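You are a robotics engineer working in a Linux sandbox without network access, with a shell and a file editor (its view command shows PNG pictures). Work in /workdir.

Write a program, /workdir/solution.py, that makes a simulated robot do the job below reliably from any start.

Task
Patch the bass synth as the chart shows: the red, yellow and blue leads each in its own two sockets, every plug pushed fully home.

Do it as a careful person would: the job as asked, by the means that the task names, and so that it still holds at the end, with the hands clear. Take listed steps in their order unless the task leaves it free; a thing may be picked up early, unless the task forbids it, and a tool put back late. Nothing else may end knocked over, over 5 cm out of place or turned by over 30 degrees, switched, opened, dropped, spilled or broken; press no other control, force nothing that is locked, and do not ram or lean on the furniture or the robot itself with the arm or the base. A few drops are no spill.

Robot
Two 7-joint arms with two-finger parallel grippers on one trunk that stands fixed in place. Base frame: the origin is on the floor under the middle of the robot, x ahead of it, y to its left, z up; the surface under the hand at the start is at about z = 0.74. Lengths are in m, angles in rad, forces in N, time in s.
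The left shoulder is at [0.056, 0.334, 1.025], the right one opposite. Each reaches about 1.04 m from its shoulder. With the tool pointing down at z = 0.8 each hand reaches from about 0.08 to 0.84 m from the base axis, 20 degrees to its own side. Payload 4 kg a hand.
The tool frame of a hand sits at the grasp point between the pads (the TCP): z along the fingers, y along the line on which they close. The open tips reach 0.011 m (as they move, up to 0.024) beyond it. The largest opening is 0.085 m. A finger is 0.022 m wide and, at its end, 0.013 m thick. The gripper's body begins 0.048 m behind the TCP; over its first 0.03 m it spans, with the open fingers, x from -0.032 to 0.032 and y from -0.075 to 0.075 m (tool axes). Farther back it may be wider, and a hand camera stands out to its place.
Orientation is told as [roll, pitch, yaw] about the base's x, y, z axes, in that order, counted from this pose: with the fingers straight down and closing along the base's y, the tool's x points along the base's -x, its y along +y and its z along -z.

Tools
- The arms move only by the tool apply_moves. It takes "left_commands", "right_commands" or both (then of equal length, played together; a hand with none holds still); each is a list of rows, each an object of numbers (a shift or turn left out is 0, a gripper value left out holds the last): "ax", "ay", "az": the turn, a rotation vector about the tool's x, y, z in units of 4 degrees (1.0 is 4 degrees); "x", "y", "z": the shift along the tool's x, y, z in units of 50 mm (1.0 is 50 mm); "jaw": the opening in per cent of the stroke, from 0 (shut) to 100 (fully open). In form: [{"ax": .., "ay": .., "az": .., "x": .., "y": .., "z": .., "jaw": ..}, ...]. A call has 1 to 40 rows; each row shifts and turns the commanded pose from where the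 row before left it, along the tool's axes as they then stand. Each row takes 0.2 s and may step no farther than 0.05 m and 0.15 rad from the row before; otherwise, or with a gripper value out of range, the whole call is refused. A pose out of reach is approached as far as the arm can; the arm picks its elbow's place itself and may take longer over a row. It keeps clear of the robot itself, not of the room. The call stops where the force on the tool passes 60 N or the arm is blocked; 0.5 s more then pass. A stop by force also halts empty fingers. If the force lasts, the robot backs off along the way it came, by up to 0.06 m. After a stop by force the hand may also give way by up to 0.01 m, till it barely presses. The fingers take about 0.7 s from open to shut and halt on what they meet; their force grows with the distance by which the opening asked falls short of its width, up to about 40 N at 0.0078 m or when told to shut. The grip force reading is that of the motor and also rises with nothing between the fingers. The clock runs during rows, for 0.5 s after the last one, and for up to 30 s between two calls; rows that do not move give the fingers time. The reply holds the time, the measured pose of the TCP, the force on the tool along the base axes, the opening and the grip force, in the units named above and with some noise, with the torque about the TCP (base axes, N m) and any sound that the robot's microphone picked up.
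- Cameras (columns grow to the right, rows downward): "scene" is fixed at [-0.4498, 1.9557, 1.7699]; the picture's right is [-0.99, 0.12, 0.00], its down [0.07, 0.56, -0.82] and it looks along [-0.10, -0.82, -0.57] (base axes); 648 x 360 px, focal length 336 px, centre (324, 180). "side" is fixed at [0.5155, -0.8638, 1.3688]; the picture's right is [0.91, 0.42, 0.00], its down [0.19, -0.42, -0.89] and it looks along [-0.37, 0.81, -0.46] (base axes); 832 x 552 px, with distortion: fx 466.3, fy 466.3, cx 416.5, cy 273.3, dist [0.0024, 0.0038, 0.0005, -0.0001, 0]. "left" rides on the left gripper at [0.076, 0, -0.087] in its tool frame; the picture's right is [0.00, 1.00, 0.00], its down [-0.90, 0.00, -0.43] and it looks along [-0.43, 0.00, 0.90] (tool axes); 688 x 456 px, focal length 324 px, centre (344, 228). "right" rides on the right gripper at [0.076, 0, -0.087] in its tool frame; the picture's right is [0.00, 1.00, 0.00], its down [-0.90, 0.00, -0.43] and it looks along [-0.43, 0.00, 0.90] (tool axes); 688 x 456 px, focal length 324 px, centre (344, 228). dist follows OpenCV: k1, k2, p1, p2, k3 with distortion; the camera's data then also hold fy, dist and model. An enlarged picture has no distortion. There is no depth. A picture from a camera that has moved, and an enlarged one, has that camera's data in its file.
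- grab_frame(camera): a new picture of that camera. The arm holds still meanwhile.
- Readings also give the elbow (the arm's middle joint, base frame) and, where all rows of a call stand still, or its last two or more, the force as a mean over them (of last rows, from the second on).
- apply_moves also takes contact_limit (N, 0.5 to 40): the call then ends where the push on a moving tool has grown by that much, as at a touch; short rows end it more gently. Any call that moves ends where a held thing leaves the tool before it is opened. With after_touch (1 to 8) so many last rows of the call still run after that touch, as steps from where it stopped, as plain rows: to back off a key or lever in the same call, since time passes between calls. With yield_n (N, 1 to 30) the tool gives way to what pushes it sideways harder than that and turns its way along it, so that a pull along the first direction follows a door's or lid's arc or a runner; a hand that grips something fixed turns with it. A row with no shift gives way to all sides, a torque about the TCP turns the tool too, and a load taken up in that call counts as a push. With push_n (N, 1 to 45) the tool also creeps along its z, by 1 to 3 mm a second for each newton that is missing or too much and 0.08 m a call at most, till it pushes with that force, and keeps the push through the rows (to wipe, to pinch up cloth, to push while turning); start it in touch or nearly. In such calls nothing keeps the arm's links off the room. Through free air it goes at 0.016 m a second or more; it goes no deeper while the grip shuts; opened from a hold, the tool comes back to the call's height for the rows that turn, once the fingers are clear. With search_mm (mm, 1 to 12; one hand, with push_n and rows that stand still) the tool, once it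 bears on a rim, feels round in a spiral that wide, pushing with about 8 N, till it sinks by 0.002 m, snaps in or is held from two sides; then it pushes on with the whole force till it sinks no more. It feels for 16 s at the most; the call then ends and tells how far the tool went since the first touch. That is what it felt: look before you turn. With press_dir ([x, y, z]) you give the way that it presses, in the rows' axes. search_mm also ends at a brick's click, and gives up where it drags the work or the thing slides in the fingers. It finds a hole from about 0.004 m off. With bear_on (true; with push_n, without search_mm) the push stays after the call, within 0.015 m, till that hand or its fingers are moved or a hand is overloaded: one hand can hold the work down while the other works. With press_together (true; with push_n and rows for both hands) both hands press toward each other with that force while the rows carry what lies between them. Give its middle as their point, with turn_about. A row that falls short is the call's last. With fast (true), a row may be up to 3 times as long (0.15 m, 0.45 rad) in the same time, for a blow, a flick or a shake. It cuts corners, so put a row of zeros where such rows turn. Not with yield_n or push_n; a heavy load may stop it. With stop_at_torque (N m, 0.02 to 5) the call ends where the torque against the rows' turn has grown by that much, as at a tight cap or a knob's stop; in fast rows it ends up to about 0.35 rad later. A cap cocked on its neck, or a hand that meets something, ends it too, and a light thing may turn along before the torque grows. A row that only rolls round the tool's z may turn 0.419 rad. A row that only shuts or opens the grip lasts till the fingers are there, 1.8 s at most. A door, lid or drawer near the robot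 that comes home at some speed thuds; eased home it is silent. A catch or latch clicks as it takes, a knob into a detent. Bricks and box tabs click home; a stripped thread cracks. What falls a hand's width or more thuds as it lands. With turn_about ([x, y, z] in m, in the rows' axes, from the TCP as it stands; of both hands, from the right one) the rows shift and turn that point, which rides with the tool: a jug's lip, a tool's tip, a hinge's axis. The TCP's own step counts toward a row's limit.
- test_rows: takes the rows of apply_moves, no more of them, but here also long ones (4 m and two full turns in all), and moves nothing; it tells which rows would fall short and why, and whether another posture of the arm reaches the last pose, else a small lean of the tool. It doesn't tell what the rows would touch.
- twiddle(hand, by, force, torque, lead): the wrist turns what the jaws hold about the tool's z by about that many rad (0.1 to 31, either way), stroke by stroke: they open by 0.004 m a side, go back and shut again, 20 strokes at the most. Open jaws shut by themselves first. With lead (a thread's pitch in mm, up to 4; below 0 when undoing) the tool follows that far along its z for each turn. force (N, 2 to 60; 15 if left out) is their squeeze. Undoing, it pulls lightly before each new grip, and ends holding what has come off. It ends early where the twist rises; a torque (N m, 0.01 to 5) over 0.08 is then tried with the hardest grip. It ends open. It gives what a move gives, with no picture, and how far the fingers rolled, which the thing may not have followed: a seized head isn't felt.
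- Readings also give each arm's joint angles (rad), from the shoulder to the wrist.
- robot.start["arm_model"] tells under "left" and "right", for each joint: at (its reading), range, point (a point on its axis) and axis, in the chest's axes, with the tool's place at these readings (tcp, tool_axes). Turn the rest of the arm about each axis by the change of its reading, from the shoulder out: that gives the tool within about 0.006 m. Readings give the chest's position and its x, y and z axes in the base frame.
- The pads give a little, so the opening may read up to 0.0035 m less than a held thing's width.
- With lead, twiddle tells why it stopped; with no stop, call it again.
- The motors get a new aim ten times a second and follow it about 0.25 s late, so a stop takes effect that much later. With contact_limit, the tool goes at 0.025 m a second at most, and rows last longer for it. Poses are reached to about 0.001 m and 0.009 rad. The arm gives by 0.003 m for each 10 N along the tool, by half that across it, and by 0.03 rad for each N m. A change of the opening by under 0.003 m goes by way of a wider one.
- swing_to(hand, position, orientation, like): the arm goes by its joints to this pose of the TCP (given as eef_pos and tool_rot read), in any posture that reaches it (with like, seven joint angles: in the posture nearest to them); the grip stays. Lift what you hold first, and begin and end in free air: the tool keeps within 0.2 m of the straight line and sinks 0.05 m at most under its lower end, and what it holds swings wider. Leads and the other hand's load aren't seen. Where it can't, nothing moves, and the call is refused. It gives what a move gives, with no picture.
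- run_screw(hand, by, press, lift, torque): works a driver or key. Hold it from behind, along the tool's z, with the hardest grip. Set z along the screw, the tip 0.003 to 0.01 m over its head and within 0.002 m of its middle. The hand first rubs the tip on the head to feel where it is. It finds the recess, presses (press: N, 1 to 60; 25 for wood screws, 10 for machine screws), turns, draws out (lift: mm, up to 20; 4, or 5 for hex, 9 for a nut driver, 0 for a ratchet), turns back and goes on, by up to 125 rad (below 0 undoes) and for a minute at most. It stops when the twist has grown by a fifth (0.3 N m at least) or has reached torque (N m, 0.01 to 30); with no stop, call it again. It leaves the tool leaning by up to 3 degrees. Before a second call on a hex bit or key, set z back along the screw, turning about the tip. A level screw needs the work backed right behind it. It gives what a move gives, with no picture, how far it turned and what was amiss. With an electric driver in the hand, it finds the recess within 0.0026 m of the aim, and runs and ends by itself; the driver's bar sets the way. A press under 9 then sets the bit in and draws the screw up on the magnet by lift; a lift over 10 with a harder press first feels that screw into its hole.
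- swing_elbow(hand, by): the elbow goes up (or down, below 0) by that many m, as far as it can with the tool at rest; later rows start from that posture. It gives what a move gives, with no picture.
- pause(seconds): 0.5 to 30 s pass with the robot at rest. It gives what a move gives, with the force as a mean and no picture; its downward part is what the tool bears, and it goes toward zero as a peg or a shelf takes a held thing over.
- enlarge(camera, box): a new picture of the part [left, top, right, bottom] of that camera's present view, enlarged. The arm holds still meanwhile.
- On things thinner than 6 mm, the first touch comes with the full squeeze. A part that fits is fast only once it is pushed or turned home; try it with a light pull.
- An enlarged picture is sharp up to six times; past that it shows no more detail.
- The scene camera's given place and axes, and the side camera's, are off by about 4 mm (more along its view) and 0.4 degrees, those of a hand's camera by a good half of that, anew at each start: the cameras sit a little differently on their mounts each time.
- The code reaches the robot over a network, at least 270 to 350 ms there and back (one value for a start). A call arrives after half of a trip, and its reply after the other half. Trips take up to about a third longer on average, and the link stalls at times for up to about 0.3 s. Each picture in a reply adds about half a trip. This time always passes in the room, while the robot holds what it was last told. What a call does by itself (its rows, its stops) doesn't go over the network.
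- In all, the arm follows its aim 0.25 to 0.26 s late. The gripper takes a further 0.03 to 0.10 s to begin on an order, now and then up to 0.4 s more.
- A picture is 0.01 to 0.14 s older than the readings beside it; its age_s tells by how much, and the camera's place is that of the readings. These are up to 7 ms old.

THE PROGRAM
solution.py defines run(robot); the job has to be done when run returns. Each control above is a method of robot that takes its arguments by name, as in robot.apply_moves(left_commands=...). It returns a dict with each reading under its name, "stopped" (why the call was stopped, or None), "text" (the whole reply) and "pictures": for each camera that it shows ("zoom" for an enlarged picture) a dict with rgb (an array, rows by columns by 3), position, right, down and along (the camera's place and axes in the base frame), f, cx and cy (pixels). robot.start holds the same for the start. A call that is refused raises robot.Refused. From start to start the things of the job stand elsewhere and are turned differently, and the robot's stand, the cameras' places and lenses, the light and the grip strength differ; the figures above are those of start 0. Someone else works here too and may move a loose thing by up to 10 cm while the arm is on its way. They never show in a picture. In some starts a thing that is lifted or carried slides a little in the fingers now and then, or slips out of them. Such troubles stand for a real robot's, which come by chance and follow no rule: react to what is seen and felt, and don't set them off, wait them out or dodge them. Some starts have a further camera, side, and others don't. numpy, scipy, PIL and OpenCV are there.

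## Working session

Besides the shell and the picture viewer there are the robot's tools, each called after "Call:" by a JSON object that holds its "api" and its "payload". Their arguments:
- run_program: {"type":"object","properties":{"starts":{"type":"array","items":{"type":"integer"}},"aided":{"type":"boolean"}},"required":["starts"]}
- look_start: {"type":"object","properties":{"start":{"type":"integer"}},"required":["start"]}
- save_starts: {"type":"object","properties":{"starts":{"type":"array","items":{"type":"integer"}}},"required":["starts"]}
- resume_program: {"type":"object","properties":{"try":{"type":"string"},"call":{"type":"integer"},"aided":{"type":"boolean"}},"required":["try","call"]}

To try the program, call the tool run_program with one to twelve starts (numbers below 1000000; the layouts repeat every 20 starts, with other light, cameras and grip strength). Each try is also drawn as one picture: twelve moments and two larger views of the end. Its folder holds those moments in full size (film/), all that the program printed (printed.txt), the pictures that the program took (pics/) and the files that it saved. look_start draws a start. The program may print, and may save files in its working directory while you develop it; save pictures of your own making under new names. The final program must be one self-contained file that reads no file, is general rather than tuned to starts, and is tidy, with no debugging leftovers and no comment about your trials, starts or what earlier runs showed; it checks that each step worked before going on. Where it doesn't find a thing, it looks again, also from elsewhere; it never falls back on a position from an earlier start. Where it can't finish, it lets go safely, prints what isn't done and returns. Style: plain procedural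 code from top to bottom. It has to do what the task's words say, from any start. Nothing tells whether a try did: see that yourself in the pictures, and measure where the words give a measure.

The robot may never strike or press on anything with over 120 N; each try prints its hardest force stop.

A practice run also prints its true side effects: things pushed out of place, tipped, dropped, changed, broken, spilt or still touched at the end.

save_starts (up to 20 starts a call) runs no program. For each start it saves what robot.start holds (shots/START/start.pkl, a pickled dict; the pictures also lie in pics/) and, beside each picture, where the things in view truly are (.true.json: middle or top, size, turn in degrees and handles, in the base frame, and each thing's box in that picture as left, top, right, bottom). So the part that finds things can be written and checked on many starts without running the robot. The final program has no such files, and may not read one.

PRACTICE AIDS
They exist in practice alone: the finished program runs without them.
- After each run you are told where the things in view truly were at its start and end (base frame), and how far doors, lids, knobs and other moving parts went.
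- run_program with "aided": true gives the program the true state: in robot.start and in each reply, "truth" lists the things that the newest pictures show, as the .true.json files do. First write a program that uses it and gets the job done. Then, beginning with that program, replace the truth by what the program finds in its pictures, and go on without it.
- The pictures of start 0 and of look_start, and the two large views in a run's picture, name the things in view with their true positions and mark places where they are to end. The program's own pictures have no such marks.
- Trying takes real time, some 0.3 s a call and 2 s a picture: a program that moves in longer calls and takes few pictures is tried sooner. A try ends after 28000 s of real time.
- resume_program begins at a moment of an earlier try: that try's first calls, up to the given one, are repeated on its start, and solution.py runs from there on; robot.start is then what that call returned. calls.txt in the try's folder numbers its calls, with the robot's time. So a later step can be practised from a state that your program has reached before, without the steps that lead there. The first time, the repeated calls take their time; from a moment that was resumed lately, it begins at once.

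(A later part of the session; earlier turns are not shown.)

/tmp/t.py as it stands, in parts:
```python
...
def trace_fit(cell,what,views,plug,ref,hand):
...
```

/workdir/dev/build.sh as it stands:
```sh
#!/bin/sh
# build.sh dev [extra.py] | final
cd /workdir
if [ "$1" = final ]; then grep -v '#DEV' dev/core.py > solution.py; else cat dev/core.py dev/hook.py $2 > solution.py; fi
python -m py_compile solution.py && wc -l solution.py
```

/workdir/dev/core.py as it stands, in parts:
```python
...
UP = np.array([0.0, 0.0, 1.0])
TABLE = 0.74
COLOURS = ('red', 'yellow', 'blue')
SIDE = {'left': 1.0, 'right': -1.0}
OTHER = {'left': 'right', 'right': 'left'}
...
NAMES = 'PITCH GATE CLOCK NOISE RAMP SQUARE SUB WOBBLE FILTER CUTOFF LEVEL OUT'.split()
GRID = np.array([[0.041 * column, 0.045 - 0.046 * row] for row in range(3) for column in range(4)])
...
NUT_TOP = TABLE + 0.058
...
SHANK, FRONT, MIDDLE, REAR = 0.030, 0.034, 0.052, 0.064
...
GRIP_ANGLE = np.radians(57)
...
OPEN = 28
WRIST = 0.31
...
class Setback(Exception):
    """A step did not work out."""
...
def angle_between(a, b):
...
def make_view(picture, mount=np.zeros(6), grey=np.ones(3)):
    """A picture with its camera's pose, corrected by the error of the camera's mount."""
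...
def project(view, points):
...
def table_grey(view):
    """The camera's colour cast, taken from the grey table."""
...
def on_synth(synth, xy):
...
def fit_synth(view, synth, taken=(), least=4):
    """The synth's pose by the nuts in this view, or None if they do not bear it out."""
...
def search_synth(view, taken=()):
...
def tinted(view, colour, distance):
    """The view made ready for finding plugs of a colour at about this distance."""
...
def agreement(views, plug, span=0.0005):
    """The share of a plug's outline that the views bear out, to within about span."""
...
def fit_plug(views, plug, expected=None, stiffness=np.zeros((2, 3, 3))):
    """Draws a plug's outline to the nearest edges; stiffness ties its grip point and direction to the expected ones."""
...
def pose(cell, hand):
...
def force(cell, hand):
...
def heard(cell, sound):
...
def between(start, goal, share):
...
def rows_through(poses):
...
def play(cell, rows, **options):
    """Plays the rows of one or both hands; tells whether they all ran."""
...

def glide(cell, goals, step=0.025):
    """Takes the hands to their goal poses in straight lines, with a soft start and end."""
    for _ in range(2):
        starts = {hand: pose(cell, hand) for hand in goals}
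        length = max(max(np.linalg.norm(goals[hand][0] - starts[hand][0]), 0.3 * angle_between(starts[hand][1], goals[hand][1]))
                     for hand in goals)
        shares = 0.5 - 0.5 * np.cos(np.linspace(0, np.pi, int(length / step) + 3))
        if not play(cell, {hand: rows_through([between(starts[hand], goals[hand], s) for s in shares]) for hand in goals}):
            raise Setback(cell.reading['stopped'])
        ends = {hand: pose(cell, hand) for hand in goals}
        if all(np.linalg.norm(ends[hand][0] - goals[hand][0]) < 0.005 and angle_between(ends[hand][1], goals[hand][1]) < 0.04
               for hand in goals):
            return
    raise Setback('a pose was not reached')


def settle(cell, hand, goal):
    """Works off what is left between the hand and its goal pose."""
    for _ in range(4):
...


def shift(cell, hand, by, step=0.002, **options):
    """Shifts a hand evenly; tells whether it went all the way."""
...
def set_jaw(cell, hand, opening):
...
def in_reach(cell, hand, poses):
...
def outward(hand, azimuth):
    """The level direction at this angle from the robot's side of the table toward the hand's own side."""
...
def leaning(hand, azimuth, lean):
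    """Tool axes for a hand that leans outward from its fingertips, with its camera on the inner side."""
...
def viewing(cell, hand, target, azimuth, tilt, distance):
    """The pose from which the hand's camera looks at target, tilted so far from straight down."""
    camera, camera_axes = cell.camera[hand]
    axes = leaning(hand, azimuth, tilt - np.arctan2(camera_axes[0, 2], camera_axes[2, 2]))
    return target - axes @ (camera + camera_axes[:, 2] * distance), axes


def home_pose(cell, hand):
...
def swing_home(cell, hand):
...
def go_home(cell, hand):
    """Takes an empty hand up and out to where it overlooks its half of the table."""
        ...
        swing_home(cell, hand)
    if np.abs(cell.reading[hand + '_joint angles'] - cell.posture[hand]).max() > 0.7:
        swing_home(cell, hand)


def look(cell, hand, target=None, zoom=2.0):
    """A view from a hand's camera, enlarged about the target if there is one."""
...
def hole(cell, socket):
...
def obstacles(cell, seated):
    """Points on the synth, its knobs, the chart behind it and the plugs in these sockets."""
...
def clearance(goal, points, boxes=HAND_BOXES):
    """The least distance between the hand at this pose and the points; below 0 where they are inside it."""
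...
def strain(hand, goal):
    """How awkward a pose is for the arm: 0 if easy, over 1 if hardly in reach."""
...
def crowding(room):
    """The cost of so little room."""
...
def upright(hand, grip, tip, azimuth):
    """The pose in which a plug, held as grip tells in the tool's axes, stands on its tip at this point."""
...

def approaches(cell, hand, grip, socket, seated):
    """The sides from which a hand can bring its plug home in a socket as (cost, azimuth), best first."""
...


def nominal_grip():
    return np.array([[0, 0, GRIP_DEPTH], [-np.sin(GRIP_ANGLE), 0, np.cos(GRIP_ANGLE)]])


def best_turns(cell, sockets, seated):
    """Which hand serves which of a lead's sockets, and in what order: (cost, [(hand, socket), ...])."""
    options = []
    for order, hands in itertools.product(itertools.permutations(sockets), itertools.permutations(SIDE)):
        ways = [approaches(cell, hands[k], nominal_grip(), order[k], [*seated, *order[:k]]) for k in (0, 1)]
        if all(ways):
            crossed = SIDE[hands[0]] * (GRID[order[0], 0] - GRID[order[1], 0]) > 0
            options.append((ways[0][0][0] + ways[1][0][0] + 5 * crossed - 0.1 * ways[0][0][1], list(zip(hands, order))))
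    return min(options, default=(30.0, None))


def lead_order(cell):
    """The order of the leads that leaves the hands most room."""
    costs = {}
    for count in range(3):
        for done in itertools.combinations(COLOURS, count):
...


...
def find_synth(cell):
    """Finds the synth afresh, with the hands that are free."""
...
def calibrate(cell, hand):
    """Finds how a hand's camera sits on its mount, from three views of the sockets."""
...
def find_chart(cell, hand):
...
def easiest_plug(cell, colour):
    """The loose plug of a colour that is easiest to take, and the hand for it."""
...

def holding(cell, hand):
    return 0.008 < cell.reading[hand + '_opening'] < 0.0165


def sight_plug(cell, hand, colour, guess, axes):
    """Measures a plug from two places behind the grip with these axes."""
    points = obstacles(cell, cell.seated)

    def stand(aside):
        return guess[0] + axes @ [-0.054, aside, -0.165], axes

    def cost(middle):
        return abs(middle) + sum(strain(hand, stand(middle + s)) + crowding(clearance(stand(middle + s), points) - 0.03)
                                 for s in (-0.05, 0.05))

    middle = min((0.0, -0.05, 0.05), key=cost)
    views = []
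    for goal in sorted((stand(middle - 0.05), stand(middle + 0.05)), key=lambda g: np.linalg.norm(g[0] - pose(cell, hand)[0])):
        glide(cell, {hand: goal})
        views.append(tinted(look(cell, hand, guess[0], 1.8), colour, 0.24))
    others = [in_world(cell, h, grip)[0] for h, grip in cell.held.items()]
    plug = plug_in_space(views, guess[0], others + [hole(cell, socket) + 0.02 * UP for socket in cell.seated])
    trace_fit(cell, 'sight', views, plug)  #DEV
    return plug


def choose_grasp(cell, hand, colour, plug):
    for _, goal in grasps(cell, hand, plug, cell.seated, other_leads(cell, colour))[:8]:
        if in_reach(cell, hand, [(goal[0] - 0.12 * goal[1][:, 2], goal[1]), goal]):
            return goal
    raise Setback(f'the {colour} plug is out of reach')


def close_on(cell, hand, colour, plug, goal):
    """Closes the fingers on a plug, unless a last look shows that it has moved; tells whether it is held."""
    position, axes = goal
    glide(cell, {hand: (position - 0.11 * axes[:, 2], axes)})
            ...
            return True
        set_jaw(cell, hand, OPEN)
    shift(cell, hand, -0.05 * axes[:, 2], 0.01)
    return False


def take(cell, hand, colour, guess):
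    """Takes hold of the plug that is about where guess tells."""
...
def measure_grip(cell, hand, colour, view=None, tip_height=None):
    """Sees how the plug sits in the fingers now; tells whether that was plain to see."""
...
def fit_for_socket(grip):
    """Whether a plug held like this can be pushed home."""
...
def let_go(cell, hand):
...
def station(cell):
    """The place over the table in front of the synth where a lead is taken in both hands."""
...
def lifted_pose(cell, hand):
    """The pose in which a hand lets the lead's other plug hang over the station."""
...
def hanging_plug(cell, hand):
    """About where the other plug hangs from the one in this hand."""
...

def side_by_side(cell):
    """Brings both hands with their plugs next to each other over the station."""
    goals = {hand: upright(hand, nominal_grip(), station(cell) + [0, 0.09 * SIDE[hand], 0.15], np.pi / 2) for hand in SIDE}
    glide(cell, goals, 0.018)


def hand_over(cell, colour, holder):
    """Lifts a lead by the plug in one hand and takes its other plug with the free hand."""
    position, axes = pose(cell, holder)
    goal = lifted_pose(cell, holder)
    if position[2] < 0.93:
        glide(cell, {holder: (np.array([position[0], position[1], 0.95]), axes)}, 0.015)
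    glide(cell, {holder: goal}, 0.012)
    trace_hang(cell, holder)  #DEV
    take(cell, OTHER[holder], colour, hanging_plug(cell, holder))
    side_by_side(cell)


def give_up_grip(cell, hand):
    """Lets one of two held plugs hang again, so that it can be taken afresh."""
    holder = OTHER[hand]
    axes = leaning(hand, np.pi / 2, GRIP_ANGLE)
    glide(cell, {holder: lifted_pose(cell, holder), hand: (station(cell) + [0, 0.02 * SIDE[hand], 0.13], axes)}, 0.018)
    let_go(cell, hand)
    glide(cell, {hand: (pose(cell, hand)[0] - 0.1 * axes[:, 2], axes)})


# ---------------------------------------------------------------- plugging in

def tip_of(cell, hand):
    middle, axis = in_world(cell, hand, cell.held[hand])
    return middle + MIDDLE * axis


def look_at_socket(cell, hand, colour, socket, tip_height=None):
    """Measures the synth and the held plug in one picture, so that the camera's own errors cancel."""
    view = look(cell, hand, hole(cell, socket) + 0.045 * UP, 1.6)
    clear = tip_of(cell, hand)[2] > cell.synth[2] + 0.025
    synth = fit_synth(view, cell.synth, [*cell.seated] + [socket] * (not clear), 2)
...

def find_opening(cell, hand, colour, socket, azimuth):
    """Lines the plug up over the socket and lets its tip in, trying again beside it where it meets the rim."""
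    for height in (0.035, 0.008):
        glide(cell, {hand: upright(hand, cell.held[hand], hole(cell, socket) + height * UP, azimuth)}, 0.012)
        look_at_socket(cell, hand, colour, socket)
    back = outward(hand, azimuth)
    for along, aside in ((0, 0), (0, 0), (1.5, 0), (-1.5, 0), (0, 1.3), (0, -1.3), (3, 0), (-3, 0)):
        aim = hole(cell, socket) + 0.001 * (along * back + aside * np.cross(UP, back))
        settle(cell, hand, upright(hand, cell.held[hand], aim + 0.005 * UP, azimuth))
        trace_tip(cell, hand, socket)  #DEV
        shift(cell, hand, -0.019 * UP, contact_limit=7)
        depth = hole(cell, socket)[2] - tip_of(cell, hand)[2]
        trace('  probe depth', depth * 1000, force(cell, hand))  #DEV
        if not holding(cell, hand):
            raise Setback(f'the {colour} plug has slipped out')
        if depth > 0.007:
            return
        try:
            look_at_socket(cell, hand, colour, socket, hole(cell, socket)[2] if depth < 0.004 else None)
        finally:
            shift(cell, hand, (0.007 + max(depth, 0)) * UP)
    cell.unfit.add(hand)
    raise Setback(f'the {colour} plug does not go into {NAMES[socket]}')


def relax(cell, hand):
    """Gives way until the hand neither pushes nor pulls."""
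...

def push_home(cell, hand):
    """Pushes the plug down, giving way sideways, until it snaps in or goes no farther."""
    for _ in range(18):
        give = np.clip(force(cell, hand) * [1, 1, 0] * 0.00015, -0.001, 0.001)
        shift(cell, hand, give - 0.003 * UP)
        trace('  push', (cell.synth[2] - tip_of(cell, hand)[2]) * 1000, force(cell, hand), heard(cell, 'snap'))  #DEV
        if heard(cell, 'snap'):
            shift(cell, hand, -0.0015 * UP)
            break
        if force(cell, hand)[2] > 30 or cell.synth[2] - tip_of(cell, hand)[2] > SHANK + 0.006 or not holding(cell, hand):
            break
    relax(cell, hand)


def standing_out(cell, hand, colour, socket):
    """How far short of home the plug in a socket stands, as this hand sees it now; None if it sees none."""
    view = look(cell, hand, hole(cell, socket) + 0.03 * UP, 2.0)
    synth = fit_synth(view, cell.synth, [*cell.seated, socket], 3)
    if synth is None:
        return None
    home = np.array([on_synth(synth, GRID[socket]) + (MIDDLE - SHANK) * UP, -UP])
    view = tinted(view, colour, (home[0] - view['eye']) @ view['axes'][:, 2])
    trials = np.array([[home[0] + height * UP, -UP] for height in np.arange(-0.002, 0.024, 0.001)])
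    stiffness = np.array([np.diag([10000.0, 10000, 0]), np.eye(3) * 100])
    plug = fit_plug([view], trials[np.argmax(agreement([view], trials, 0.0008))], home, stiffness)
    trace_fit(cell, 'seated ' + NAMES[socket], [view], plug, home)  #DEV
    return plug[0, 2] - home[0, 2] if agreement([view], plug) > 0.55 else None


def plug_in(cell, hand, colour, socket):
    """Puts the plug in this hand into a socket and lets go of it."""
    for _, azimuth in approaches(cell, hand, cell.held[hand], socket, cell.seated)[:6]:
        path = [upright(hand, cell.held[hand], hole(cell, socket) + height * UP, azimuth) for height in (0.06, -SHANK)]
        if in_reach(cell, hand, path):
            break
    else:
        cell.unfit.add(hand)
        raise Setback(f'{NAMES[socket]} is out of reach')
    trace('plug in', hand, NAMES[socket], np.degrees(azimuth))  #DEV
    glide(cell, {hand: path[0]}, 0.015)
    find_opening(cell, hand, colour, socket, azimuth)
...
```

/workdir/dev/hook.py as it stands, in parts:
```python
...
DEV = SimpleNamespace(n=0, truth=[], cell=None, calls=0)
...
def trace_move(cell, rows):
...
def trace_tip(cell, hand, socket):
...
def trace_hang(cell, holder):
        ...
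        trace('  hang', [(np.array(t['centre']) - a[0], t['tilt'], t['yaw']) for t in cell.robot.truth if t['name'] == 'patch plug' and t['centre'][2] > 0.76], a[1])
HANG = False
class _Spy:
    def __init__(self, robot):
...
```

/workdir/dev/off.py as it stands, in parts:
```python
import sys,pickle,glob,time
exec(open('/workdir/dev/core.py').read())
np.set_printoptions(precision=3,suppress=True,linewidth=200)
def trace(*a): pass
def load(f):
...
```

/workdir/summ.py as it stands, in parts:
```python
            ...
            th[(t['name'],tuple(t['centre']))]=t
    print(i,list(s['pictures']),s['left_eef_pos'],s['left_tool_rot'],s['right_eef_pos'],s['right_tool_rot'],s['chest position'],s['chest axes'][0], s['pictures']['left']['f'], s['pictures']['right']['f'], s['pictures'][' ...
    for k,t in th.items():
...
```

```bash
cd /workdir && cp dev/core.py dev/core_v1.py && python - <<'E'
s=open('dev/core.py').read()
def rep(a,b,n=1):
    global s
    assert s.count(a)>=1,a
    s=s.replace(a,b)
def cut(a,b,new):
    global s
    i=s.index(a); j=s.index(b,i) if b else len(s)
    s=s[:i]+new+s[j:]

# ---- moving
cut("def glide(","def settle(",'''def holding(cell, hand):
    return 0.008 < cell.reading[hand + '_opening'] < 0.0165


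def glide(cell, goals, step=0.025, **options):
    """Takes the hands to their goal poses in straight lines, with a soft start and end."""
    for _ in range(2):
        for hand in goals:
            if cell.reading[hand + '_elbow'][2] < 1.0:
                cell.reading = cell.robot.swing_elbow(hand=hand, by=0.12)
                trace_move(cell, [hand])  #DEV
        starts = {hand: pose(cell, hand) for hand in goals}
        length = max(max(np.linalg.norm(goals[hand][0] - starts[hand][0]), 0.3 * angle_between(starts[hand][1], goals[hand][1]))
                     for hand in goals)
        shares = 0.5 - 0.5 * np.cos(np.linspace(0, np.pi, int(length / step) + 3))
        rows = {hand: rows_through([between(starts[hand], goals[hand], s) for s in shares]) for hand in goals}
        if not play(cell, rows, **options):
            raise Setback(cell.reading['stopped'])
        if not all(holding(cell, hand) for hand in goals if hand in cell.held):
            raise Setback('a plug has slipped out of the fingers')
        ends = {hand: pose(cell, hand) for hand in goals}
        if all(np.linalg.norm(ends[hand][0] - goals[hand][0]) < 0.005 and angle_between(ends[hand][1], goals[hand][1]) < 0.04
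               for hand in goals):
            return
    raise Setback('a pose was not reached')


def rise(cell, hands, height):
    """Takes those of these hands straight up that are lower than this."""
    poses = {hand: pose(cell, hand) for hand in hands}
    goals = {hand: (np.append(position[:2], height), axes) for hand, (position, axes) in poses.items() if position[2] < height - 0.01}
    if goals:
        glide(cell, goals, 0.015)


''')
rep('''def holding(cell, hand):
    return 0.008 < cell.reading[hand + '_opening'] < 0.0165


def sight_plug''','def sight_plug')
rep("cell.posture[hand]).max() > 0.7","cell.posture[hand]).max() > 0.45")

# ---- planning
cut("def approaches(","def nominal_grip(",'''def cable_crowding(cell, goal, seated):
    """The cost of coming close to the cables that rise from the plugs in these sockets."""
    points = np.array([hole(cell, socket) + height * UP for socket in seated for height in (0.02, 0.05, 0.08, 0.11)])
    return max(0, 0.03 - clearance(goal, points.reshape(-1, 3))) / 0.02


def approaches(cell, hand, grip, socket, seated):
    """The sides from which a hand can bring its plug home in a socket as (cost, azimuth), best first."""
    points = obstacles(cell, seated)
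    points = points[(points[:, 2] > cell.synth[2] + 0.005) & (np.linalg.norm(points - hole(cell, socket), axis=1) < 0.25)]
    found, on_the_way = [], 0
    for azimuth in np.radians(np.arange(110, -26, -5)):
        goal = upright(hand, grip, hole(cell, socket) - SHANK * UP, azimuth)
        on_the_way = max(on_the_way, strain(hand, (goal[0] + 0.12 * UP, goal[1]))) if azimuth < np.pi / 2 else 0
        cost = (crowding(clearance(goal, points) + 0.002) + cable_crowding(cell, goal, seated)
                + strain(hand, goal) + on_the_way + 0.3 * (azimuth - np.radians(75)) ** 2)
        found.append((cost, azimuth))
    return sorted(way for way in found if way[0] < 8)


''')
cut("    options = []\n    for order, hands in","def lead_order(",'''    options = []
    left, right = sorted(sockets, key=lambda socket: GRID[socket, 0])
    pairs = [(left, right), (right, left)] if GRID[left, 0] == GRID[right, 0] else [(left, right)]
    for pair in pairs:
        for turns in itertools.permutations(zip(SIDE, pair)):
            first = approaches(cell, turns[0][0], nominal_grip(), turns[0][1], seated)
            second = approaches(cell, turns[1][0], nominal_grip(), turns[1][1], [*seated, turns[0][1]])
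            if first and second:
                options.append((first[0][0] + second[0][0] - 0.1 * first[0][1], turns))
    return min(options, default=(30.0, None))


''')

# ---- holding
rep('''    set_jaw(cell, hand, OPEN)
    cell.held.pop(hand, None)
''','''    set_jaw(cell, hand, OPEN)
    cell.held.pop(hand, None)
    cell.unfit.discard(hand)
''')
cut("def side_by_side(","# ---------------------------------------------------------------- plugging in",'''def side_by_side(cell):
    """Brings the hands that hold plugs next to each other over the station."""
    rise(cell, cell.held, 0.88)
    glide(cell, {hand: upright(hand, nominal_grip(), station(cell) + [0, 0.09 * SIDE[hand], 0.15], np.pi / 2)
                 for hand in cell.held}, 0.018)


def hand_over(cell, colour, holder):
    """Lifts a lead by the plug in one hand and takes its other plug with the free hand."""
    rise(cell, [holder], 0.95)
    glide(cell, {holder: lifted_pose(cell, holder)}, 0.012)
    cell.reading = cell.robot.pause(seconds=3)
    trace_hang(cell, holder)  #DEV
    if not holding(cell, holder):
        raise Setback(f'the {colour} plug has slipped out of the fingers')
    take(cell, OTHER[holder], colour, hanging_plug(cell, holder))


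def give_up_grip(cell, hand):
    """Lets one of two held plugs hang again, so that it can be taken afresh."""
    holder = OTHER[hand]
    axes = leaning(hand, np.pi / 2, GRIP_ANGLE)
    glide(cell, {holder: lifted_pose(cell, holder), hand: (station(cell) + [0, 0.02 * SIDE[hand], 0.13], axes)}, 0.018)
    let_go(cell, hand)
    glide(cell, {hand: (pose(cell, hand)[0] - 0.1 * axes[:, 2], axes)})


def put_down(cell, colour):
    """Lowers the held plugs until they touch, and lets go of them."""
    if cell.held and colour not in cell.seated.values():
        side_by_side(cell)
    for hand in list(cell.held):
        shift(cell, hand, (TABLE + 0.03 - pose(cell, hand)[0][2]) * UP, 0.005, contact_limit=3)
        let_go(cell, hand)
        go_home(cell, hand)


''')

# ---- plugging
cut("def find_opening(","def relax(",'''def find_opening(cell, hand, colour, socket, azimuth):
    """Lines the plug up over the socket and lets its tip in, trying again beside it where it meets the rim."""
    for height in (0.035, 0.008):
        glide(cell, {hand: upright(hand, cell.held[hand], hole(cell, socket) + height * UP, azimuth)}, 0.012)
        look_at_socket(cell, hand, colour, socket)
    back = outward(hand, azimuth)
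    for along, aside in ((0, 0), (0, 0), (1.5, 0), (-1.5, 0), (0, 1.3), (0, -1.3), (3, 0), (-3, 0)):
        aim = hole(cell, socket) + 0.001 * (along * back + aside * np.cross(UP, back))
        settle(cell, hand, upright(hand, cell.held[hand], aim + 0.005 * UP, azimuth))
        trace_tip(cell, hand, socket)  #DEV
        shift(cell, hand, -0.019 * UP, contact_limit=7)
        depth = depth_in(cell, hand)
        trace('  probe depth', depth * 1000, force(cell, hand))  #DEV
        if depth > 0.007 or not holding(cell, hand):
            return
        try:
            look_at_socket(cell, hand, colour, socket, cell.synth[2] if depth < 0.004 else None)
        finally:
            shift(cell, hand, (0.007 + max(depth, 0)) * UP)
    cell.unfit.add(hand)
    raise Setback(f'the {colour} plug does not go into {NAMES[socket]}')


''')
rep('''def look_at_socket(''','''def depth_in(cell, hand):
    """How far the tip of a held plug is below the sockets' mouths."""
    return cell.synth[2] - tip_of(cell, hand)[2]


def look_at_socket(''')
rep("clear = tip_of(cell, hand)[2] > cell.synth[2] + 0.025","clear = depth_in(cell, hand) < -0.025")
cut("def push_home(",None,'''def push_home(cell, hand):
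    """Pushes the plug down, giving way sideways, until it goes no farther; tells whether it snapped in."""
    snapped = False
    for _ in range(14):
        left = SHANK - depth_in(cell, hand)
        if snapped or force(cell, hand)[2] > 30 or left < -0.006 or not holding(cell, hand):
            break
        give = np.clip(force(cell, hand) * [1, 1, 0] * 0.00015, -0.001, 0.001)
        shift(cell, hand, give - max(0.003, left / 2) * UP, contact_limit=20)
        snapped = heard(cell, 'snap')
        trace('  push', depth_in(cell, hand) * 1000, force(cell, hand), snapped)  #DEV
    if snapped:
        shift(cell, hand, -0.0015 * UP)
    relax(cell, hand)
    return snapped


def standing_out(cell, view, colour, socket):
    """How far short of home the plug in a socket stands, as the view shows it; None if it shows none."""
    synth = fit_synth(view, cell.synth, [*cell.seated, socket], 2)
    home = np.array([on_synth(cell.synth if synth is None else synth, GRID[socket]) + (MIDDLE - SHANK) * UP, -UP])
    view = tinted(view, colour, (home[0] - view['eye']) @ view['axes'][:, 2])
    trials = np.array([[home[0] + height * UP, -UP] for height in np.arange(-0.002, 0.027, 0.001)])
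    stiffness = np.array([np.diag([10000.0, 10000, 0]), np.eye(3) * 100])
    plug = fit_plug([view], trials[np.argmax(agreement([view], trials, 0.0008))], home, stiffness)
    trace_fit(cell, 'seated ' + NAMES[socket], [view], plug, home)  #DEV
    return plug[0, 2] - home[0, 2] if agreement([view], plug) > 0.55 else None


def finish_plug(cell, hand, colour, socket):
    """Pushes the held plug home, lets go of it and looks how it stands."""
    snapped = push_home(cell, hand)
    let_go(cell, hand)
    height = standing_out(cell, look(cell, hand, hole(cell, socket) + 0.03 * UP, 1.6), colour, socket)
    if snapped or height is not None:
        cell.seated[socket] = colour
        if height is None or height > (0.002 if snapped else 0.001):
            cell.doubtful.add(socket)
    go_home(cell, hand)


def way_in(cell, hand, grip, socket, seated):
    """The azimuth from which a hand can serve a socket, and the poses that lead to just over it.

    A hand that has far to turn does so more upright, which keeps its wrist away from the shoulder.
    """
    for _, azimuth in approaches(cell, hand, grip, socket, seated)[:8]:
        path = [upright(hand, grip, hole(cell, socket) + height * UP, azimuth) for height in (0.06, -SHANK)]
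        if angle_between(pose(cell, hand)[1], path[0][1]) > 0.7:
            position, axes = between(pose(cell, hand), path[0], 0.6)
            path.insert(0, (position + 0.03 * UP, axes @ Rot.from_rotvec([0, -0.4, 0]).as_matrix()))
        if in_reach(cell, hand, path):
            trace('way in', hand, NAMES[socket], np.degrees(azimuth))  #DEV
            return azimuth, path[:-1]
    raise Setback(f'{NAMES[socket]} is out of reach')


def plug_in(cell, hand, colour, socket):
    """Puts the plug in this hand into a socket and lets go of it."""
    rise(cell, [hand], 0.9)
    azimuth, path = way_in(cell, hand, cell.held[hand], socket, cell.seated)
    for goal in path:
        glide(cell, {hand: goal}, 0.015)
    find_opening(cell, hand, colour, socket, azimuth)
    finish_plug(cell, hand, colour, socket)


def waiting_pose(cell, hand, socket, busy):
    """Where a hand waits with its plug, near its socket, while the other hand serves the socket busy."""
    tips = [hole(cell, busy) + 0.14 * outward(hand, azimuth) + 0.07 * UP for azimuth in np.radians(np.arange(50, 101, 10))]
    goals = [upright(hand, cell.held[hand], tip, np.pi / 2) for tip in tips]
    return min(goals, key=lambda goal: strain(hand, goal) + 3 * cable_crowding(cell, goal, cell.seated)
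               + 10 * np.linalg.norm(goal[0] - hole(cell, socket)))


def plug_in_first(cell, colour):
    """Carries both plugs of a lead to the synth and puts one of them in."""
    turns = best_turns(cell, cell.chart[colour], list(cell.seated))[1]
    if turns is None:
        raise Setback(f'there is no room at the sockets of the {colour} lead')
    (hand, socket), (waiter, later) = turns
    path = way_in(cell, hand, cell.held[hand], socket, cell.seated)[1]
    glide(cell, {hand: path[0], waiter: waiting_pose(cell, waiter, later, socket)}, 0.015)
    plug_in(cell, hand, colour, socket)


def visit(cell, colour, socket):
    """Brings a free hand up to the plug in a socket: (hand, its pose for the grip, the plug or None)."""
    if not cell.held:
        find_synth(cell)
    others = [other for other in cell.seated if other != socket]
    costs = [(way[0], hand) for hand in SIDE if hand not in cell.held
             for way in approaches(cell, hand, nominal_grip(), socket, others)[:1]]
    if not costs:
        raise Setback(f'there is no room at {NAMES[socket]}')
    hand = min(costs)[1]
    set_jaw(cell, hand, OPEN)
    azimuth, path = way_in(cell, hand, nominal_grip(), socket, others)
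    position, axes = upright(hand, nominal_grip(), hole(cell, socket) - 0.02 * UP, azimuth)
    for goal in [(p + 0.05 * UP, a) for p, a in path[:-1]] + [(position - back * axes[:, 2], axes) for back in (0.11, 0.05)]:
        glide(cell, {hand: goal})
    view = look(cell, hand, hole(cell, socket) + 0.03 * UP, 1.6)
    synth = fit_synth(view, cell.synth, cell.seated, 2)
    cell.synth = cell.synth if synth is None else synth
    height = standing_out(cell, view, colour, socket)
    if height is None:
        del cell.seated[socket]
        cell.doubtful.discard(socket)
        raise Setback(f'there is no plug in {NAMES[socket]}')
    tip = hole(cell, socket) + (height - SHANK) * UP
    return hand, upright(hand, nominal_grip(), tip, azimuth), np.array([tip + MIDDLE * UP, -UP])


def push_again(cell, colour, socket):
    """Looks closely at a plug that may not be home, and pushes it in if it is not."""
    hand, goal, plug = visit(cell, colour, socket)
    if plug[0, 2] - cell.synth[2] < MIDDLE - SHANK + 0.001:
        cell.doubtful.discard(socket)
        go_home(cell, hand)
    elif close_on(cell, hand, colour, plug, goal):
        cell.doubtful.discard(socket)
        finish_plug(cell, hand, colour, socket)


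def unplug(cell, colour, socket):
    """Draws a plug out again, so that its lead can be taken afresh in both hands."""
    hand, goal, plug = visit(cell, colour, socket)
    if not close_on(cell, hand, colour, plug, goal):
        raise Setback(f'the plug in {NAMES[socket]} could not be gripped')
    cell.doubtful.add(socket)
    if not shift(cell, hand, 0.05 * UP, contact_limit=30):
        relax(cell, hand)
        let_go(cell, hand)
        raise Setback(f'the plug in {NAMES[socket]} does not come out')
    del cell.seated[socket]
    cell.doubtful.discard(socket)
    rise(cell, cell.held, 0.95)


# ---------------------------------------------------------------- the job

def is_done(cell, colour):
    return all(socket in cell.seated and socket not in cell.doubtful for socket in cell.chart[colour])


def next_step(cell, colour):
    """Takes the next step toward having this lead home in its sockets."""
    filled = [socket for socket in cell.chart[colour] if socket in cell.seated]
    empty = [socket for socket in cell.chart[colour] if socket not in cell.seated]
    hands = list(cell.held)
    if len(hands) == 2:
        side_by_side(cell)
        unfit = [hand for hand in hands if hand in cell.unfit or not (measure_grip(cell, hand, colour) and fit_for_socket(cell.held[hand]))]
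        if unfit:
            give_up_grip(cell, unfit[0])
        else:
            plug_in_first(cell, colour)
    elif not empty:
        push_again(cell, colour, min(cell.doubtful.intersection(filled)))
    elif filled and hands and hands[0] not in cell.unfit:
        plug_in(cell, hands[0], colour, empty[0])
    elif filled:
        unplug(cell, colour, filled[0])
    elif hands:
        hand_over(cell, colour, hands[0])
    else:
        hand, plug = easiest_plug(cell, colour)
        take(cell, hand, colour, plug)


def recover(cell, colour, setbacks):
    """Notes which plugs are still held and clears the free hands away; after several setbacks, lays the lead down."""
    for hand in list(cell.held):
        if not holding(cell, hand):
            let_go(cell, hand)
    for hand in SIDE:
        if hand not in cell.held:
            go_home(cell, hand)
    if setbacks % 3 == 0:
        put_down(cell, colour)
    if len(cell.held) < 2:
        find_synth(cell)


def patch(cell, colour):
    """Works on one lead until both its plugs are home, or leaves it lying."""
    setbacks, troubled = 0, False
    for _ in range(40):
        try:
            if troubled:
                troubled = False
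                recover(cell, colour, setbacks)
            if is_done(cell, colour) or setbacks >= 9:
                break
            next_step(cell, colour)
        except (Setback, cell.robot.Refused) as setback:
            print(f'{colour} lead: {setback}')
            trace('SETBACK', colour, setback)  #DEV
            setbacks, troubled = setbacks + 1, True
    try:
        put_down(cell, colour)
    except (Setback, cell.robot.Refused):
        for hand in list(cell.held):
            let_go(cell, hand)


def review(cell):
    """Looks over the plugs from both sides, and marks those that are not seen to be home."""
    cell.doubtful.update(cell.seated)
    for hand, azimuth in (('right', 80), ('left', 80), ('right', 50), ('left', 50)):
        if not cell.doubtful:
            return
        target = on_synth(cell.synth, GRID.mean(0)) + 0.02 * UP
        try:
            glide(cell, {hand: viewing(cell, hand, target, np.radians(azimuth), np.radians(38), 0.33)})
            view = look(cell, hand, target, 2.6)
            for socket in list(cell.doubtful):
                height = standing_out(cell, view, cell.seated[socket], socket)
                if height is not None and height < 0.002:
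                    cell.doubtful.discard(socket)
        except Setback:
            pass
        go_home(cell, hand)


def get_ready(cell):
    """Brings the hands up, finds the synth, sets the cameras right and reads the chart."""
    if not cell.posture:
        glide(cell, {hand: (np.array([0.42, 0.3 * SIDE[hand], 1.12]), pose(cell, hand)[1]) for hand in SIDE}, 0.03)
    for hand in SIDE:
        swing_home(cell, hand)
    find_synth(cell)
    for hand in ('right', 'left'):
        calibrate(cell, hand)
        if hand == 'left':
            find_chart(cell, hand)
        go_home(cell, hand)


def run(robot):
    cell = SimpleNamespace(robot=robot, reading=robot.start, camera={}, grey={}, posture={}, mount={}, chart=None, leads={},
                           synth=np.array([0, 0, NUT_TOP, 0]), held={}, unfit=set(), seated={}, doubtful=set(), mistaken=[])
    for hand in SIDE:
        position, axes = pose(cell, hand)
        view = make_view(robot.start['pictures'][hand])
        cell.camera[hand] = (axes.T @ (view['eye'] - position), axes.T @ view['axes'])
        cell.mount[hand], cell.grey[hand] = np.zeros(6), table_grey(view)
    for _ in range(4):
        try:
            get_ready(cell)
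            break
        except (Setback, robot.Refused) as setback:
            print(setback)
            trace('SETBACK', setback)  #DEV
    else:
        print('Not done: no lead is patched.')
        return
    order = lead_order(cell)
    trace('chart', cell.chart, order)  #DEV
    for _ in range(3):
        for colour in order:
            patch(cell, colour)
        review(cell)
        if all(is_done(cell, colour) for colour in COLOURS):
            print('All three leads are patched.')
            return
    print('Not done:', ', '.join(f'the {colour} lead' for colour in COLOURS if not is_done(cell, colour)))
''')
open('dev/core.py','w').write(s)
E
cat > /tmp/plan.py <<'E'
exec(open('/workdir/dev/off.py').read())
import json
for k in range(20):
    t=[t for f in glob.glob(f'/workdir/shots/{k}/pics/*.true.json') for t in (lambda j: j if isinstance(j,list) else j.get('things',j.get('truth')))(json.load(open(f))) if t['name']=='bass synth'][0]
    cell=SimpleNamespace(synth=np.array([t['centre'][0],t['centre'][1],NUT_TOP,np.radians(t['yaw']+90)]),chart={'red':[4,8],'yellow':[7,9],'blue':[1,10]})
    t0=time.time(); order=lead_order(cell); t1=time.time()-t0
    out=[];seated=[]
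    for c in order:
        cost,turns=best_turns(cell,cell.chart[c],seated)
        for h,s in turns:
            w=approaches(cell,h,nominal_grip(),s,seated)[0]; g=upright(h,nominal_grip(),hole(cell,s)-SHANK*UP,w[1])
            wr=g[0]-WRIST*g[1][:,2]
            out.append(f"{h[0].upper()}>{NAMES[s][:3]} {np.degrees(w[1]):.0f}/{w[0]:.1f}/c{clearance(g,obstacles(cell,seated))*1000:.0f}"+(f"/r{np.linalg.norm(wr-[.056,.334*SIDE[h],1.025]):.2f}/x{wr[0]:.2f}" if w[1]<0.8 else ''))
            seated=seated+[s]
    print(k,cell.synth[[0,1]],int(t['yaw']+90),*out,f'{t1:.1f}s')
E
python /tmp/plan.py
```

```text
0 [0.52 0.05] 2 L>GAT 75/0.0/c10 R>LEV 75/0.0/c10 L>CUT 75/0.0/c10 R>WOB 75/0.0/c10 L>RAM 75/0.0/c10 R>FIL 5/1.8/c9/r0.39/x0.20 4.0sTraceback (most recent call last):
  File "/tmp/plan.py", line 4, in <module>
    t=[t for f in glob.glob(f'/workdir/shots/{k}/pics/*.true.json') for t in (lambda j: j if isinstance(j,list) else j.get('things',j.get('truth')))(json.load(open(f))) if t['name']=='bass synth'][0]
      ~~~~~~~~~~~~~~~~~~~~~~~~~~~~~~~~~~~~~~~~~~~~~~~~~~~~~~~~~~~~~~~~~~~~~~~~~~~~~~~~~~~~~~~~~~~~~~~~~~~~~~~~~~~~~~~~~~~~~~~~~~~~~~~~~~~~~~~~~~~~~~~~~~~~~~~~~~~~~~~~~~~~~~~~~~~~~~~~~~~~~~~~~~~~~~^^^
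IndexError: list index out of range
```

```bash
cd /workdir && ls shots/1 shots/1/pics; python - <<'E'
import json,glob
for k in range(20):
    names=set()
    for f in glob.glob(f'shots/{k}/pics/*.true.json'):
        j=json.load(open(f)); j=j if isinstance(j,list) else j.get('things',j.get('truth'))
        names|={t['name'] for t in j}
    print(k,'bass synth' in names, [n for n in names if 'synth' in n][:3])
E
```

```text
shots/1:
pics
start.pkl

shots/1/pics:
000_left.json
000_left.png
000_left.true.json
000_right.json
000_right.png
000_right.true.json
000_scene.json
000_scene.png
000_scene.true.json
000_side.json
000_side.png
000_side.true.json
0 True ['bass synth tune knob', 'bass synth tone knob', 'bass synth']
1 False ['bass synth tone knob', 'bass synth decay knob']
2 True ['bass synth tune knob', 'bass synth tone knob', 'bass synth']
3 False ['bass synth tune knob', 'bass synth tone knob', 'bass synth decay knob']
4 False ['bass synth tune knob', 'bass synth tone knob', 'bass synth decay knob']
5 False ['bass synth tone knob', 'bass synth decay knob']
6 True ['bass synth tune knob', 'bass synth tone knob', 'bass synth']
7 False []
8 False ['bass synth tune knob', 'bass synth tone knob', 'bass synth decay knob']
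9 True ['bass synth tone knob', 'bass synth', 'bass synth decay knob']
10 False ['bass synth tune knob', 'bass synth tone knob', 'bass synth decay knob']
11 True ['bass synth tune knob', 'bass synth tone knob', 'bass synth']
12 True ['bass synth tune knob', 'bass synth tone knob', 'bass synth']
13 True ['bass synth tune knob', 'bass synth tone knob', 'bass synth']
14 False ['bass synth tune knob', 'bass synth tone knob', 'bass synth decay knob']
15 True ['bass synth tune knob', 'bass synth tone knob', 'bass synth']
16 True ['bass synth tune knob', 'bass synth tone knob', 'bass synth']
17 False ['bass synth tune knob', 'bass synth tone knob', 'bass synth decay knob']
18 False ['bass synth tune knob', 'bass synth tone knob', 'bass synth decay knob']
19 True ['bass synth tune knob', 'bass synth tone knob', 'bass synth']
```

```bash
cd /workdir && python - <<'E'
s=open('/tmp/plan.py').read()
i=s.index("    t=[t for"); j=s.index("    t0=")
s=s[:i]+"""    st=pickle.load(open(f'/workdir/shots/{k}/start.pkl','rb'))
    sy=[x for x in (search_synth(make_view(st['pictures'][h])) for h in ('right','left')) if x is not None]
    if not sy: print(k,'none'); continue
    sy=sy[0]; sy[2]=NUT_TOP; t={'yaw':np.degrees(sy[3])-90}
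    cell=SimpleNamespace(synth=sy,chart={'red':[4,8],'yellow':[7,9],'blue':[1,10]})
"""+s[j:]
open('/tmp/plan.py','w').write(s)
E
python /tmp/plan.py
```

```text
0 [0.52 0.05] 1 L>GAT 75/0.0/c10 R>LEV 75/0.0/c10 L>CUT 75/0.0/c10 R>WOB 75/0.0/c10 L>RAM 75/0.0/c10 R>FIL 5/1.8/c8/r0.39/x0.20 3.7s
1 [0.545 0.031] -8 L>GAT 75/0.0/c10 R>LEV 75/0.0/c10 L>CUT 85/0.0/c10 R>WOB 75/0.0/c10 L>RAM 75/0.0/c10 R>FIL -5/1.6/c8/r0.43/x0.22 3.6s
2 [ 0.555 -0.033] -6 L>GAT 75/0.0/c10 R>LEV 75/0.0/c10 L>CUT 80/0.0/c10 R>WOB 75/0.0/c10 L>RAM 75/0.0/c10 R>FIL -5/2.1/c9/r0.38/x0.23 3.4s
3 [ 0.557 -0.035] -1 L>GAT 75/0.0/c10 R>LEV 75/0.0/c10 L>CUT 75/0.0/c10 R>WOB 75/0.0/c10 L>RAM 75/0.0/c10 R>FIL 0/2.0/c9/r0.35/x0.23 3.6s
4 [ 0.564 -0.   ] -4 L>GAT 75/0.0/c10 R>LEV 75/0.0/c10 L>CUT 80/0.0/c10 R>WOB 75/0.0/c10 L>RAM 75/0.0/c10 R>FIL -5/1.7/c9/r0.41/x0.24 3.7s
5 [ 0.619 -0.024] 0 L>GAT 75/0.0/c10 R>LEV 75/0.0/c10 L>CUT 75/0.0/c10 R>WOB 75/0.0/c10 L>RAM 75/0.0/c10 R>FIL 0/1.4/c9/r0.39/x0.30 4.1s
6 [ 0.589 -0.017] 2 L>GAT 75/0.0/c10 R>LEV 75/0.0/c10 L>CUT 75/0.0/c10 R>WOB 75/0.0/c10 L>RAM 75/0.0/c10 R>FIL 5/1.4/c9/r0.36/x0.27 4.0s
7 [0.645 0.034] -11 L>GAT 75/0.0/c10 R>LEV 75/0.0/c10 L>CUT 85/0.0/c10 R>WOB 75/0.0/c10 L>RAM 80/0.0/c10 R>FIL -10/1.6/c9/r0.51/x0.33 3.9s
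8 [0.54  0.002] 2 L>GAT 75/0.0/c10 R>LEV 75/0.0/c10 L>CUT 75/0.0/c10 R>WOB 75/0.0/c10 L>RAM 75/0.0/c10 R>FIL 5/1.9/c9/r0.35/x0.22 4.0s
9 [ 0.606 -0.007] -10 L>GAT 75/0.0/c10 R>LEV 75/0.0/c10 L>CUT 85/0.0/c10 R>WOB 75/0.0/c10 L>RAM 80/0.0/c10 R>FIL -10/1.6/c9/r0.45/x0.29 3.7s
10 [0.649 0.036] 7 L>GAT 75/0.0/c10 R>LEV 75/0.0/c10 L>CUT 75/0.0/c10 R>WOB 75/0.0/c10 L>RAM 75/0.0/c10 R>FIL 10/1.3/c9/r0.42/x0.33 4.1s
11 [ 0.564 -0.018] -6 L>GAT 75/0.0/c10 R>LEV 75/0.0/c10 L>CUT 80/0.0/c10 R>WOB 75/0.0/c10 L>RAM 75/0.0/c10 R>FIL -5/1.8/c9/r0.39/x0.24 3.7s
12 [0.53  0.013] -3 L>GAT 75/0.0/c10 R>LEV 75/0.0/c10 L>CUT 80/0.0/c10 R>WOB 75/0.0/c10 L>RAM 75/0.0/c10 R>FIL 0/2.0/c8/r0.38/x0.21 3.8s
13 [ 0.559 -0.058] -5 L>GAT 75/0.0/c10 R>LEV 75/0.0/c10 L>CUT 80/0.0/c10 R>WOB 75/0.0/c10 L>RAM 75/0.0/c10 R>FIL -5/2.2/c9/r0.36/x0.24 3.9s
14 [ 0.629 -0.   ] 2 L>GAT 75/0.0/c10 R>LEV 75/0.0/c10 L>CUT 75/0.0/c10 R>WOB 75/0.0/c10 L>RAM 75/0.0/c10 R>FIL 5/1.4/c9/r0.40/x0.31 4.2s
15 [ 0.522 -0.044] -6 L>GAT 75/0.0/c10 R>LEV 75/0.0/c10 L>CUT 80/0.0/c10 R>WOB 75/0.0/c10 L>RAM 75/0.0/c10 R>FIL -5/2.8/c9/r0.35/x0.20 3.8s
16 [0.606 0.08 ] 4 L>GAT 75/0.0/c10 R>LEV 75/0.0/c10 L>CUT 75/0.0/c10 R>WOB 75/0.0/c10 L>RAM 75/0.0/c10 R>FIL 5/1.4/c9/r0.45/x0.28 3.9s
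17 [ 0.534 -0.122] 0 R>RAM 75/0.0/c10 L>FIL 30/0.2/c10/r0.37/x0.25 L>GAT 110/1.8/c4 R>LEV 75/0.0/c10 R>WOB 75/0.0/c10 L>CUT 0/1.4/c9/r0.52/x0.21 3.8s
18 [0.602 0.065] -12 L>GAT 75/0.0/c10 R>LEV 75/0.0/c10 L>CUT 85/0.0/c10 R>WOB 75/0.0/c10 L>RAM 80/0.0/c10 R>FIL -10/1.6/c9/r0.51/x0.28 3.9s
19 [ 0.606 -0.082] 0 L>GAT 75/0.0/c10 R>LEV 75/0.0/c10 L>CUT 75/0.0/c10 R>WOB 75/0.0/c10 L>RAM 75/0.0/c10 R>FIL 0/1.7/c9/r0.34/x0.28 4.2s
```

```bash
cd /workdir && python - <<'E'
s=open('dev/core.py').read()
def rep(a,b,n=1):
    global s
    assert s.count(a)>=1,a
    s=s.replace(a,b)
rep("""    camera, camera_axes = cell.camera[hand]
    axes = leaning(hand, azimuth, tilt - np.arctan2(camera_axes[0, 2], camera_axes[2, 2]))
    return target - axes @ (camera + camera_axes[:, 2] * distance), axes""","""    eye, along = cell.camera[hand]['eye'], cell.camera[hand]['axes'][:, 2]
    axes = leaning(hand, azimuth, tilt - np.arctan2(along[0], along[2]))
    return target - axes @ (eye + along * distance), axes""")
rep("""        camera, camera_axes = cell.camera[hand]
        lens = make_view(cell.robot.start['pictures'][hand])
        lens.update(eye=position + axes @ camera, axes=axes @ camera_axes)
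        size = np.array(lens['rgb'].shape[1::-1])
        corner = np.clip(project(lens, target) - size / zoom / 2, 0, size - size / zoom)""","""        size = np.array(cell.camera[hand]['rgb'].shape[1::-1])
        corner = np.clip(project(cell.camera[hand], (target - position) @ axes) - size / zoom / 2, 0, size - size / zoom)""")
rep("""        cell.camera[hand] = (axes.T @ (view['eye'] - position), axes.T @ view['axes'])""","""        cell.camera[hand] = dict(view, eye=(view['eye'] - position) @ axes, axes=axes.T @ view['axes'])""")
rep("""            next_step(cell, colour)
""","""            trace_state(cell, colour)  #DEV
            next_step(cell, colour)
""")
open('dev/core.py','w').write(s)
h=open('dev/hook.py').read()
h=h.replace("HANG = False\n","""def trace_state(cell, colour):
    d = {k: v for k, v in vars(cell).items() if k not in ('robot', 'reading')}
    pickle.dump(d, open(f's{cell.robot.calls:03d}.pkl', 'wb'))
    trace(f'== step #{cell.robot.calls} t={cell.reading["time"]:.0f}', colour, 'held', list(cell.held), 'unfit', list(cell.unfit), 'seated', list(cell.seated), 'doubtful', list(cell.doubtful))
HANG = False
""")
open('dev/hook.py','w').write(h)
open('dev/resume.sh','w').write('''#!/bin/sh
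# resume.sh runs/XXX call : builds solution.py that goes on from the saved state
cd /workdir
cat > /tmp/x_resume.py <<E
def _run(robot):
    cell = SimpleNamespace(robot=robot, reading=robot.start, **pickle.load(open('/workdir/$1/s' + '%03d' % $2 + '.pkl', 'rb')))
    robot.calls = $2
    if 'left_eef_pos' not in cell.reading: cell.reading = robot.pause(seconds=0.5)
    for colour in lead_order(cell):
        patch(cell, colour)
    review(cell)
    print([c for c in COLOURS if is_done(cell, c)])
E
sh dev/build.sh dev "/tmp/x_resume.py $3"
''')
open('dev/brief.sh','w').write(r'''#!/bin/sh
# brief.sh runs/XXX : compact log
grep -E '^==|SETBACK|^END|way in|STOP|probe|seated [A-Z]|Traceback|FIT sight None' $1/log.txt | sed -E 's/\[\[[^]]*\], \[[^]]*\]\]//; s/ [LR] \[[^S]*STOP/ STOP/; s/ deg [0-9.]+ TRUE.*//' | cut -c1-${2:-170}
''')
E
sh dev/build.sh dev; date
```

```text
1342 solution.py  File "<stdin>", line 31
    open('dev/resume.sh','w').write('''#!/bin/sh
                                    ^
SyntaxError: unterminated triple-quoted string literal (detected at line 42)
cat: /tmp/x_resume.py: No such file or directory
bash: )
open(dev/brief.sh,w).write(r#!/bin/sh: No such file or directory
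grep: /log.txt: No such file or directory
bash: unexpected EOF while looking for matching `''
```

Call:
{"api": "run_program", "payload": {"starts": [0,19], "aided": true}}

```text
start 0: the program ran to its end; ended at 582 s after 329 calls; force stops 0; side effects: none; picture: runs/014_start0/film.png
truly, at the start (base frame, m): patch lead middle [0.293, 0.153, 0.743]; patch plug middle [0.258, 0.326, 0.747], turned 11.0 degrees; patch plug middle [0.329, -0.019, 0.747], turned 11.0 degrees; patch lead middle [0.349, 0.017, 0.743]; patch plug middle [0.329, 0.192, 0.747], turned 7.0 degrees; patch plug middle [0.369, -0.158, 0.747], turned 7.0 degrees; patch lead middle [0.413, 0.15, 0.743]; patch plug middle [0.439, 0.324, 0.747], turned -9.0 degrees; patch plug middle [0.386, -0.024, 0.747], turned -9.0 degrees; bass synth middle [0.52, 0.05, 0.769], turned -88.0 degrees; bass synth tone knob middle [0.477, 0.177, 0.805], turned to 200.0 degrees (shut 0.0, open 300.0); bass synth rate knob middle [0.541, 0.117, 0.805], turned to 90.0 degrees (shut 0.0, open 300.0); bass synth decay knob middle [0.479, 0.115, 0.805], turned to 120.0 degrees (shut 0.0, open 300.0); bass synth tune knob middle [0.539, 0.179, 0.805], turned to 150.0 degrees (shut 0.0, open 300.0); diffuser block middle [0.506, -0.325, 0.78], turned -93.0 degrees; diffuser block middle [0.578, -0.33, 0.78], turned -94.0 degrees
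truly, at the end (base frame, m): patch lead middle [0.486, 0.026, 0.904]; patch plug middle [0.518, 0.048, 0.807], turned 106.0 degrees; patch plug middle [0.471, 0.047, 0.807], turned -14.0 degrees; patch lead middle [0.502, -0.045, 0.905]; patch plug middle [0.473, 0.006, 0.807], turned 104.0 degrees; patch plug middle [0.521, -0.075, 0.807], turned 57.0 degrees; patch lead middle [0.52, -0.019, 0.908]; patch plug middle [0.565, 0.009, 0.807], turned 115.0 degrees; patch plug middle [0.474, -0.035, 0.807], turned 56.0 degrees; diffuser block middle [0.434, -0.327, 0.78], turned -92.0 degrees; diffuser block middle [0.362, -0.326, 0.78], turned -92.0 degrees; diffuser block middle [0.506, -0.325, 0.78], turned -93.0 degrees; diffuser block middle [0.434, -0.41, 0.755], turned -93.0 degrees; diffuser block middle [0.29, -0.327, 0.78], turned -86.0 degrees; diffuser block middle [0.362, -0.406, 0.755], turned -90.0 degrees; diffuser block middle [0.506, -0.407, 0.755], turned -91.0 degrees
truly, parts that move: bass synth tone knob turns from 0 (shut) to 300 (open) degrees: 200 at the start, 200 to 200 on the way, 200 at the end; bass synth rate knob turns from 0 (shut) to 300 (open) degrees: 90 at the start, 90 to 90 on the way, 90 at the end; bass synth decay knob turns from 0 (shut) to 300 (open) degrees: 120 at the start, 120 to 120 on the way, 120 at the end; bass synth tune knob turns from 0 (shut) to 300 (open) degrees: 150 at the start, 150 to 150 on the way, 150 at the end
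All three leads are patched.

start 19: the program ran to its end; ended at 591 s after 330 calls; force stops 0; side effects: none; picture: runs/014_start19/film.png
truly, at the start (base frame, m): patch lead middle [0.416, 0.088, 0.743]; patch plug middle [0.464, 0.258, 0.747], turned 169.0 degrees; patch plug middle [0.349, -0.075, 0.747], turned -24.0 degrees; patch lead middle [0.405, 0.041, 0.745]; patch plug middle [0.365, 0.212, 0.746], turned 14.0 degrees; patch plug middle [0.432, -0.132, 0.746], turned -175.0 degrees; patch lead middle [0.543, 0.094, 0.743]; patch plug middle [0.598, 0.262, 0.747], turned 162.0 degrees; patch plug middle [0.488, -0.073, 0.747], turned -18.0 degrees; bass synth decay knob middle [0.569, -0.012, 0.806], turned to 120.0 degrees (shut 0.0, open 300.0); bass synth middle [0.609, -0.077, 0.769], turned -90.0 degrees; bass synth rate knob middle [0.631, -0.011, 0.805], turned to 90.0 degrees (shut 0.0, open 300.0); bass synth tone knob middle [0.568, 0.05, 0.806], turned to 200.0 degrees (shut 0.0, open 300.0); bass synth tune knob middle [0.63, 0.051, 0.806], turned to 150.0 degrees (shut 0.0, open 300.0); diffuser block middle [0.484, -0.427, 0.78], turned -92.0 degrees; diffuser block middle [0.556, -0.425, 0.78], turned -93.0 degrees
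truly, at the end (base frame, m): patch lead middle [0.571, -0.092, 0.905]; patch plug middle [0.605, -0.073, 0.807], turned 92.0 degrees; patch plug middle [0.559, -0.073, 0.807], turned -8.0 degrees; patch lead middle [0.6, -0.126, 0.869]; patch plug middle [0.559, -0.114, 0.807], turned 87.0 degrees; patch plug middle [0.605, -0.196, 0.807], turned 90.0 degrees; patch lead middle [0.596, -0.111, 0.875]; patch plug middle [0.651, -0.114, 0.807], turned 162.0 degrees; patch plug middle [0.559, -0.155, 0.807], turned 85.0 degrees; diffuser block middle [0.412, -0.426, 0.78], turned -92.0 degrees; diffuser block middle [0.484, -0.427, 0.78], turned -92.0 degrees; diffuser block middle [0.34, -0.427, 0.78], turned -86.0 degrees; diffuser block middle [0.556, -0.425, 0.78], turned -93.0 degrees; demo tin middle [0.445, 0.44, 0.748], turned -90.0 degrees; harmonica box middle [0.36, 0.44, 0.751], turned -93.0 degrees; diffuser block middle [0.412, -0.505, 0.755], turned -90.0 degrees
truly, parts that move: bass synth decay knob turns from 0 (shut) to 300 (open) degrees: 120 at the start, 120 to 120 on the way, 120 at the end; bass synth rate knob turns from 0 (shut) to 300 (open) degrees: 90 at the start, 90 to 90 on the way, 90 at the end; bass synth tone knob turns from 0 (shut) to 300 (open) degrees: 200 at the start, 200 to 200 on the way, 200 at the end; bass synth tune knob turns from 0 (shut) to 300 (open) degrees: 150 at the start, 150 to 150 on the way, 150 at the end
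All three leads are patched.
```

```bash
cd /workdir; for r in runs/014_start0 runs/014_start19; do echo $r; sh dev/brief.sh $r; done
```

```text
runs/014_start0
runs/014_start19sh: dev/brief.sh: No such file or directory
sh: dev/brief.sh: No such file or directory
```

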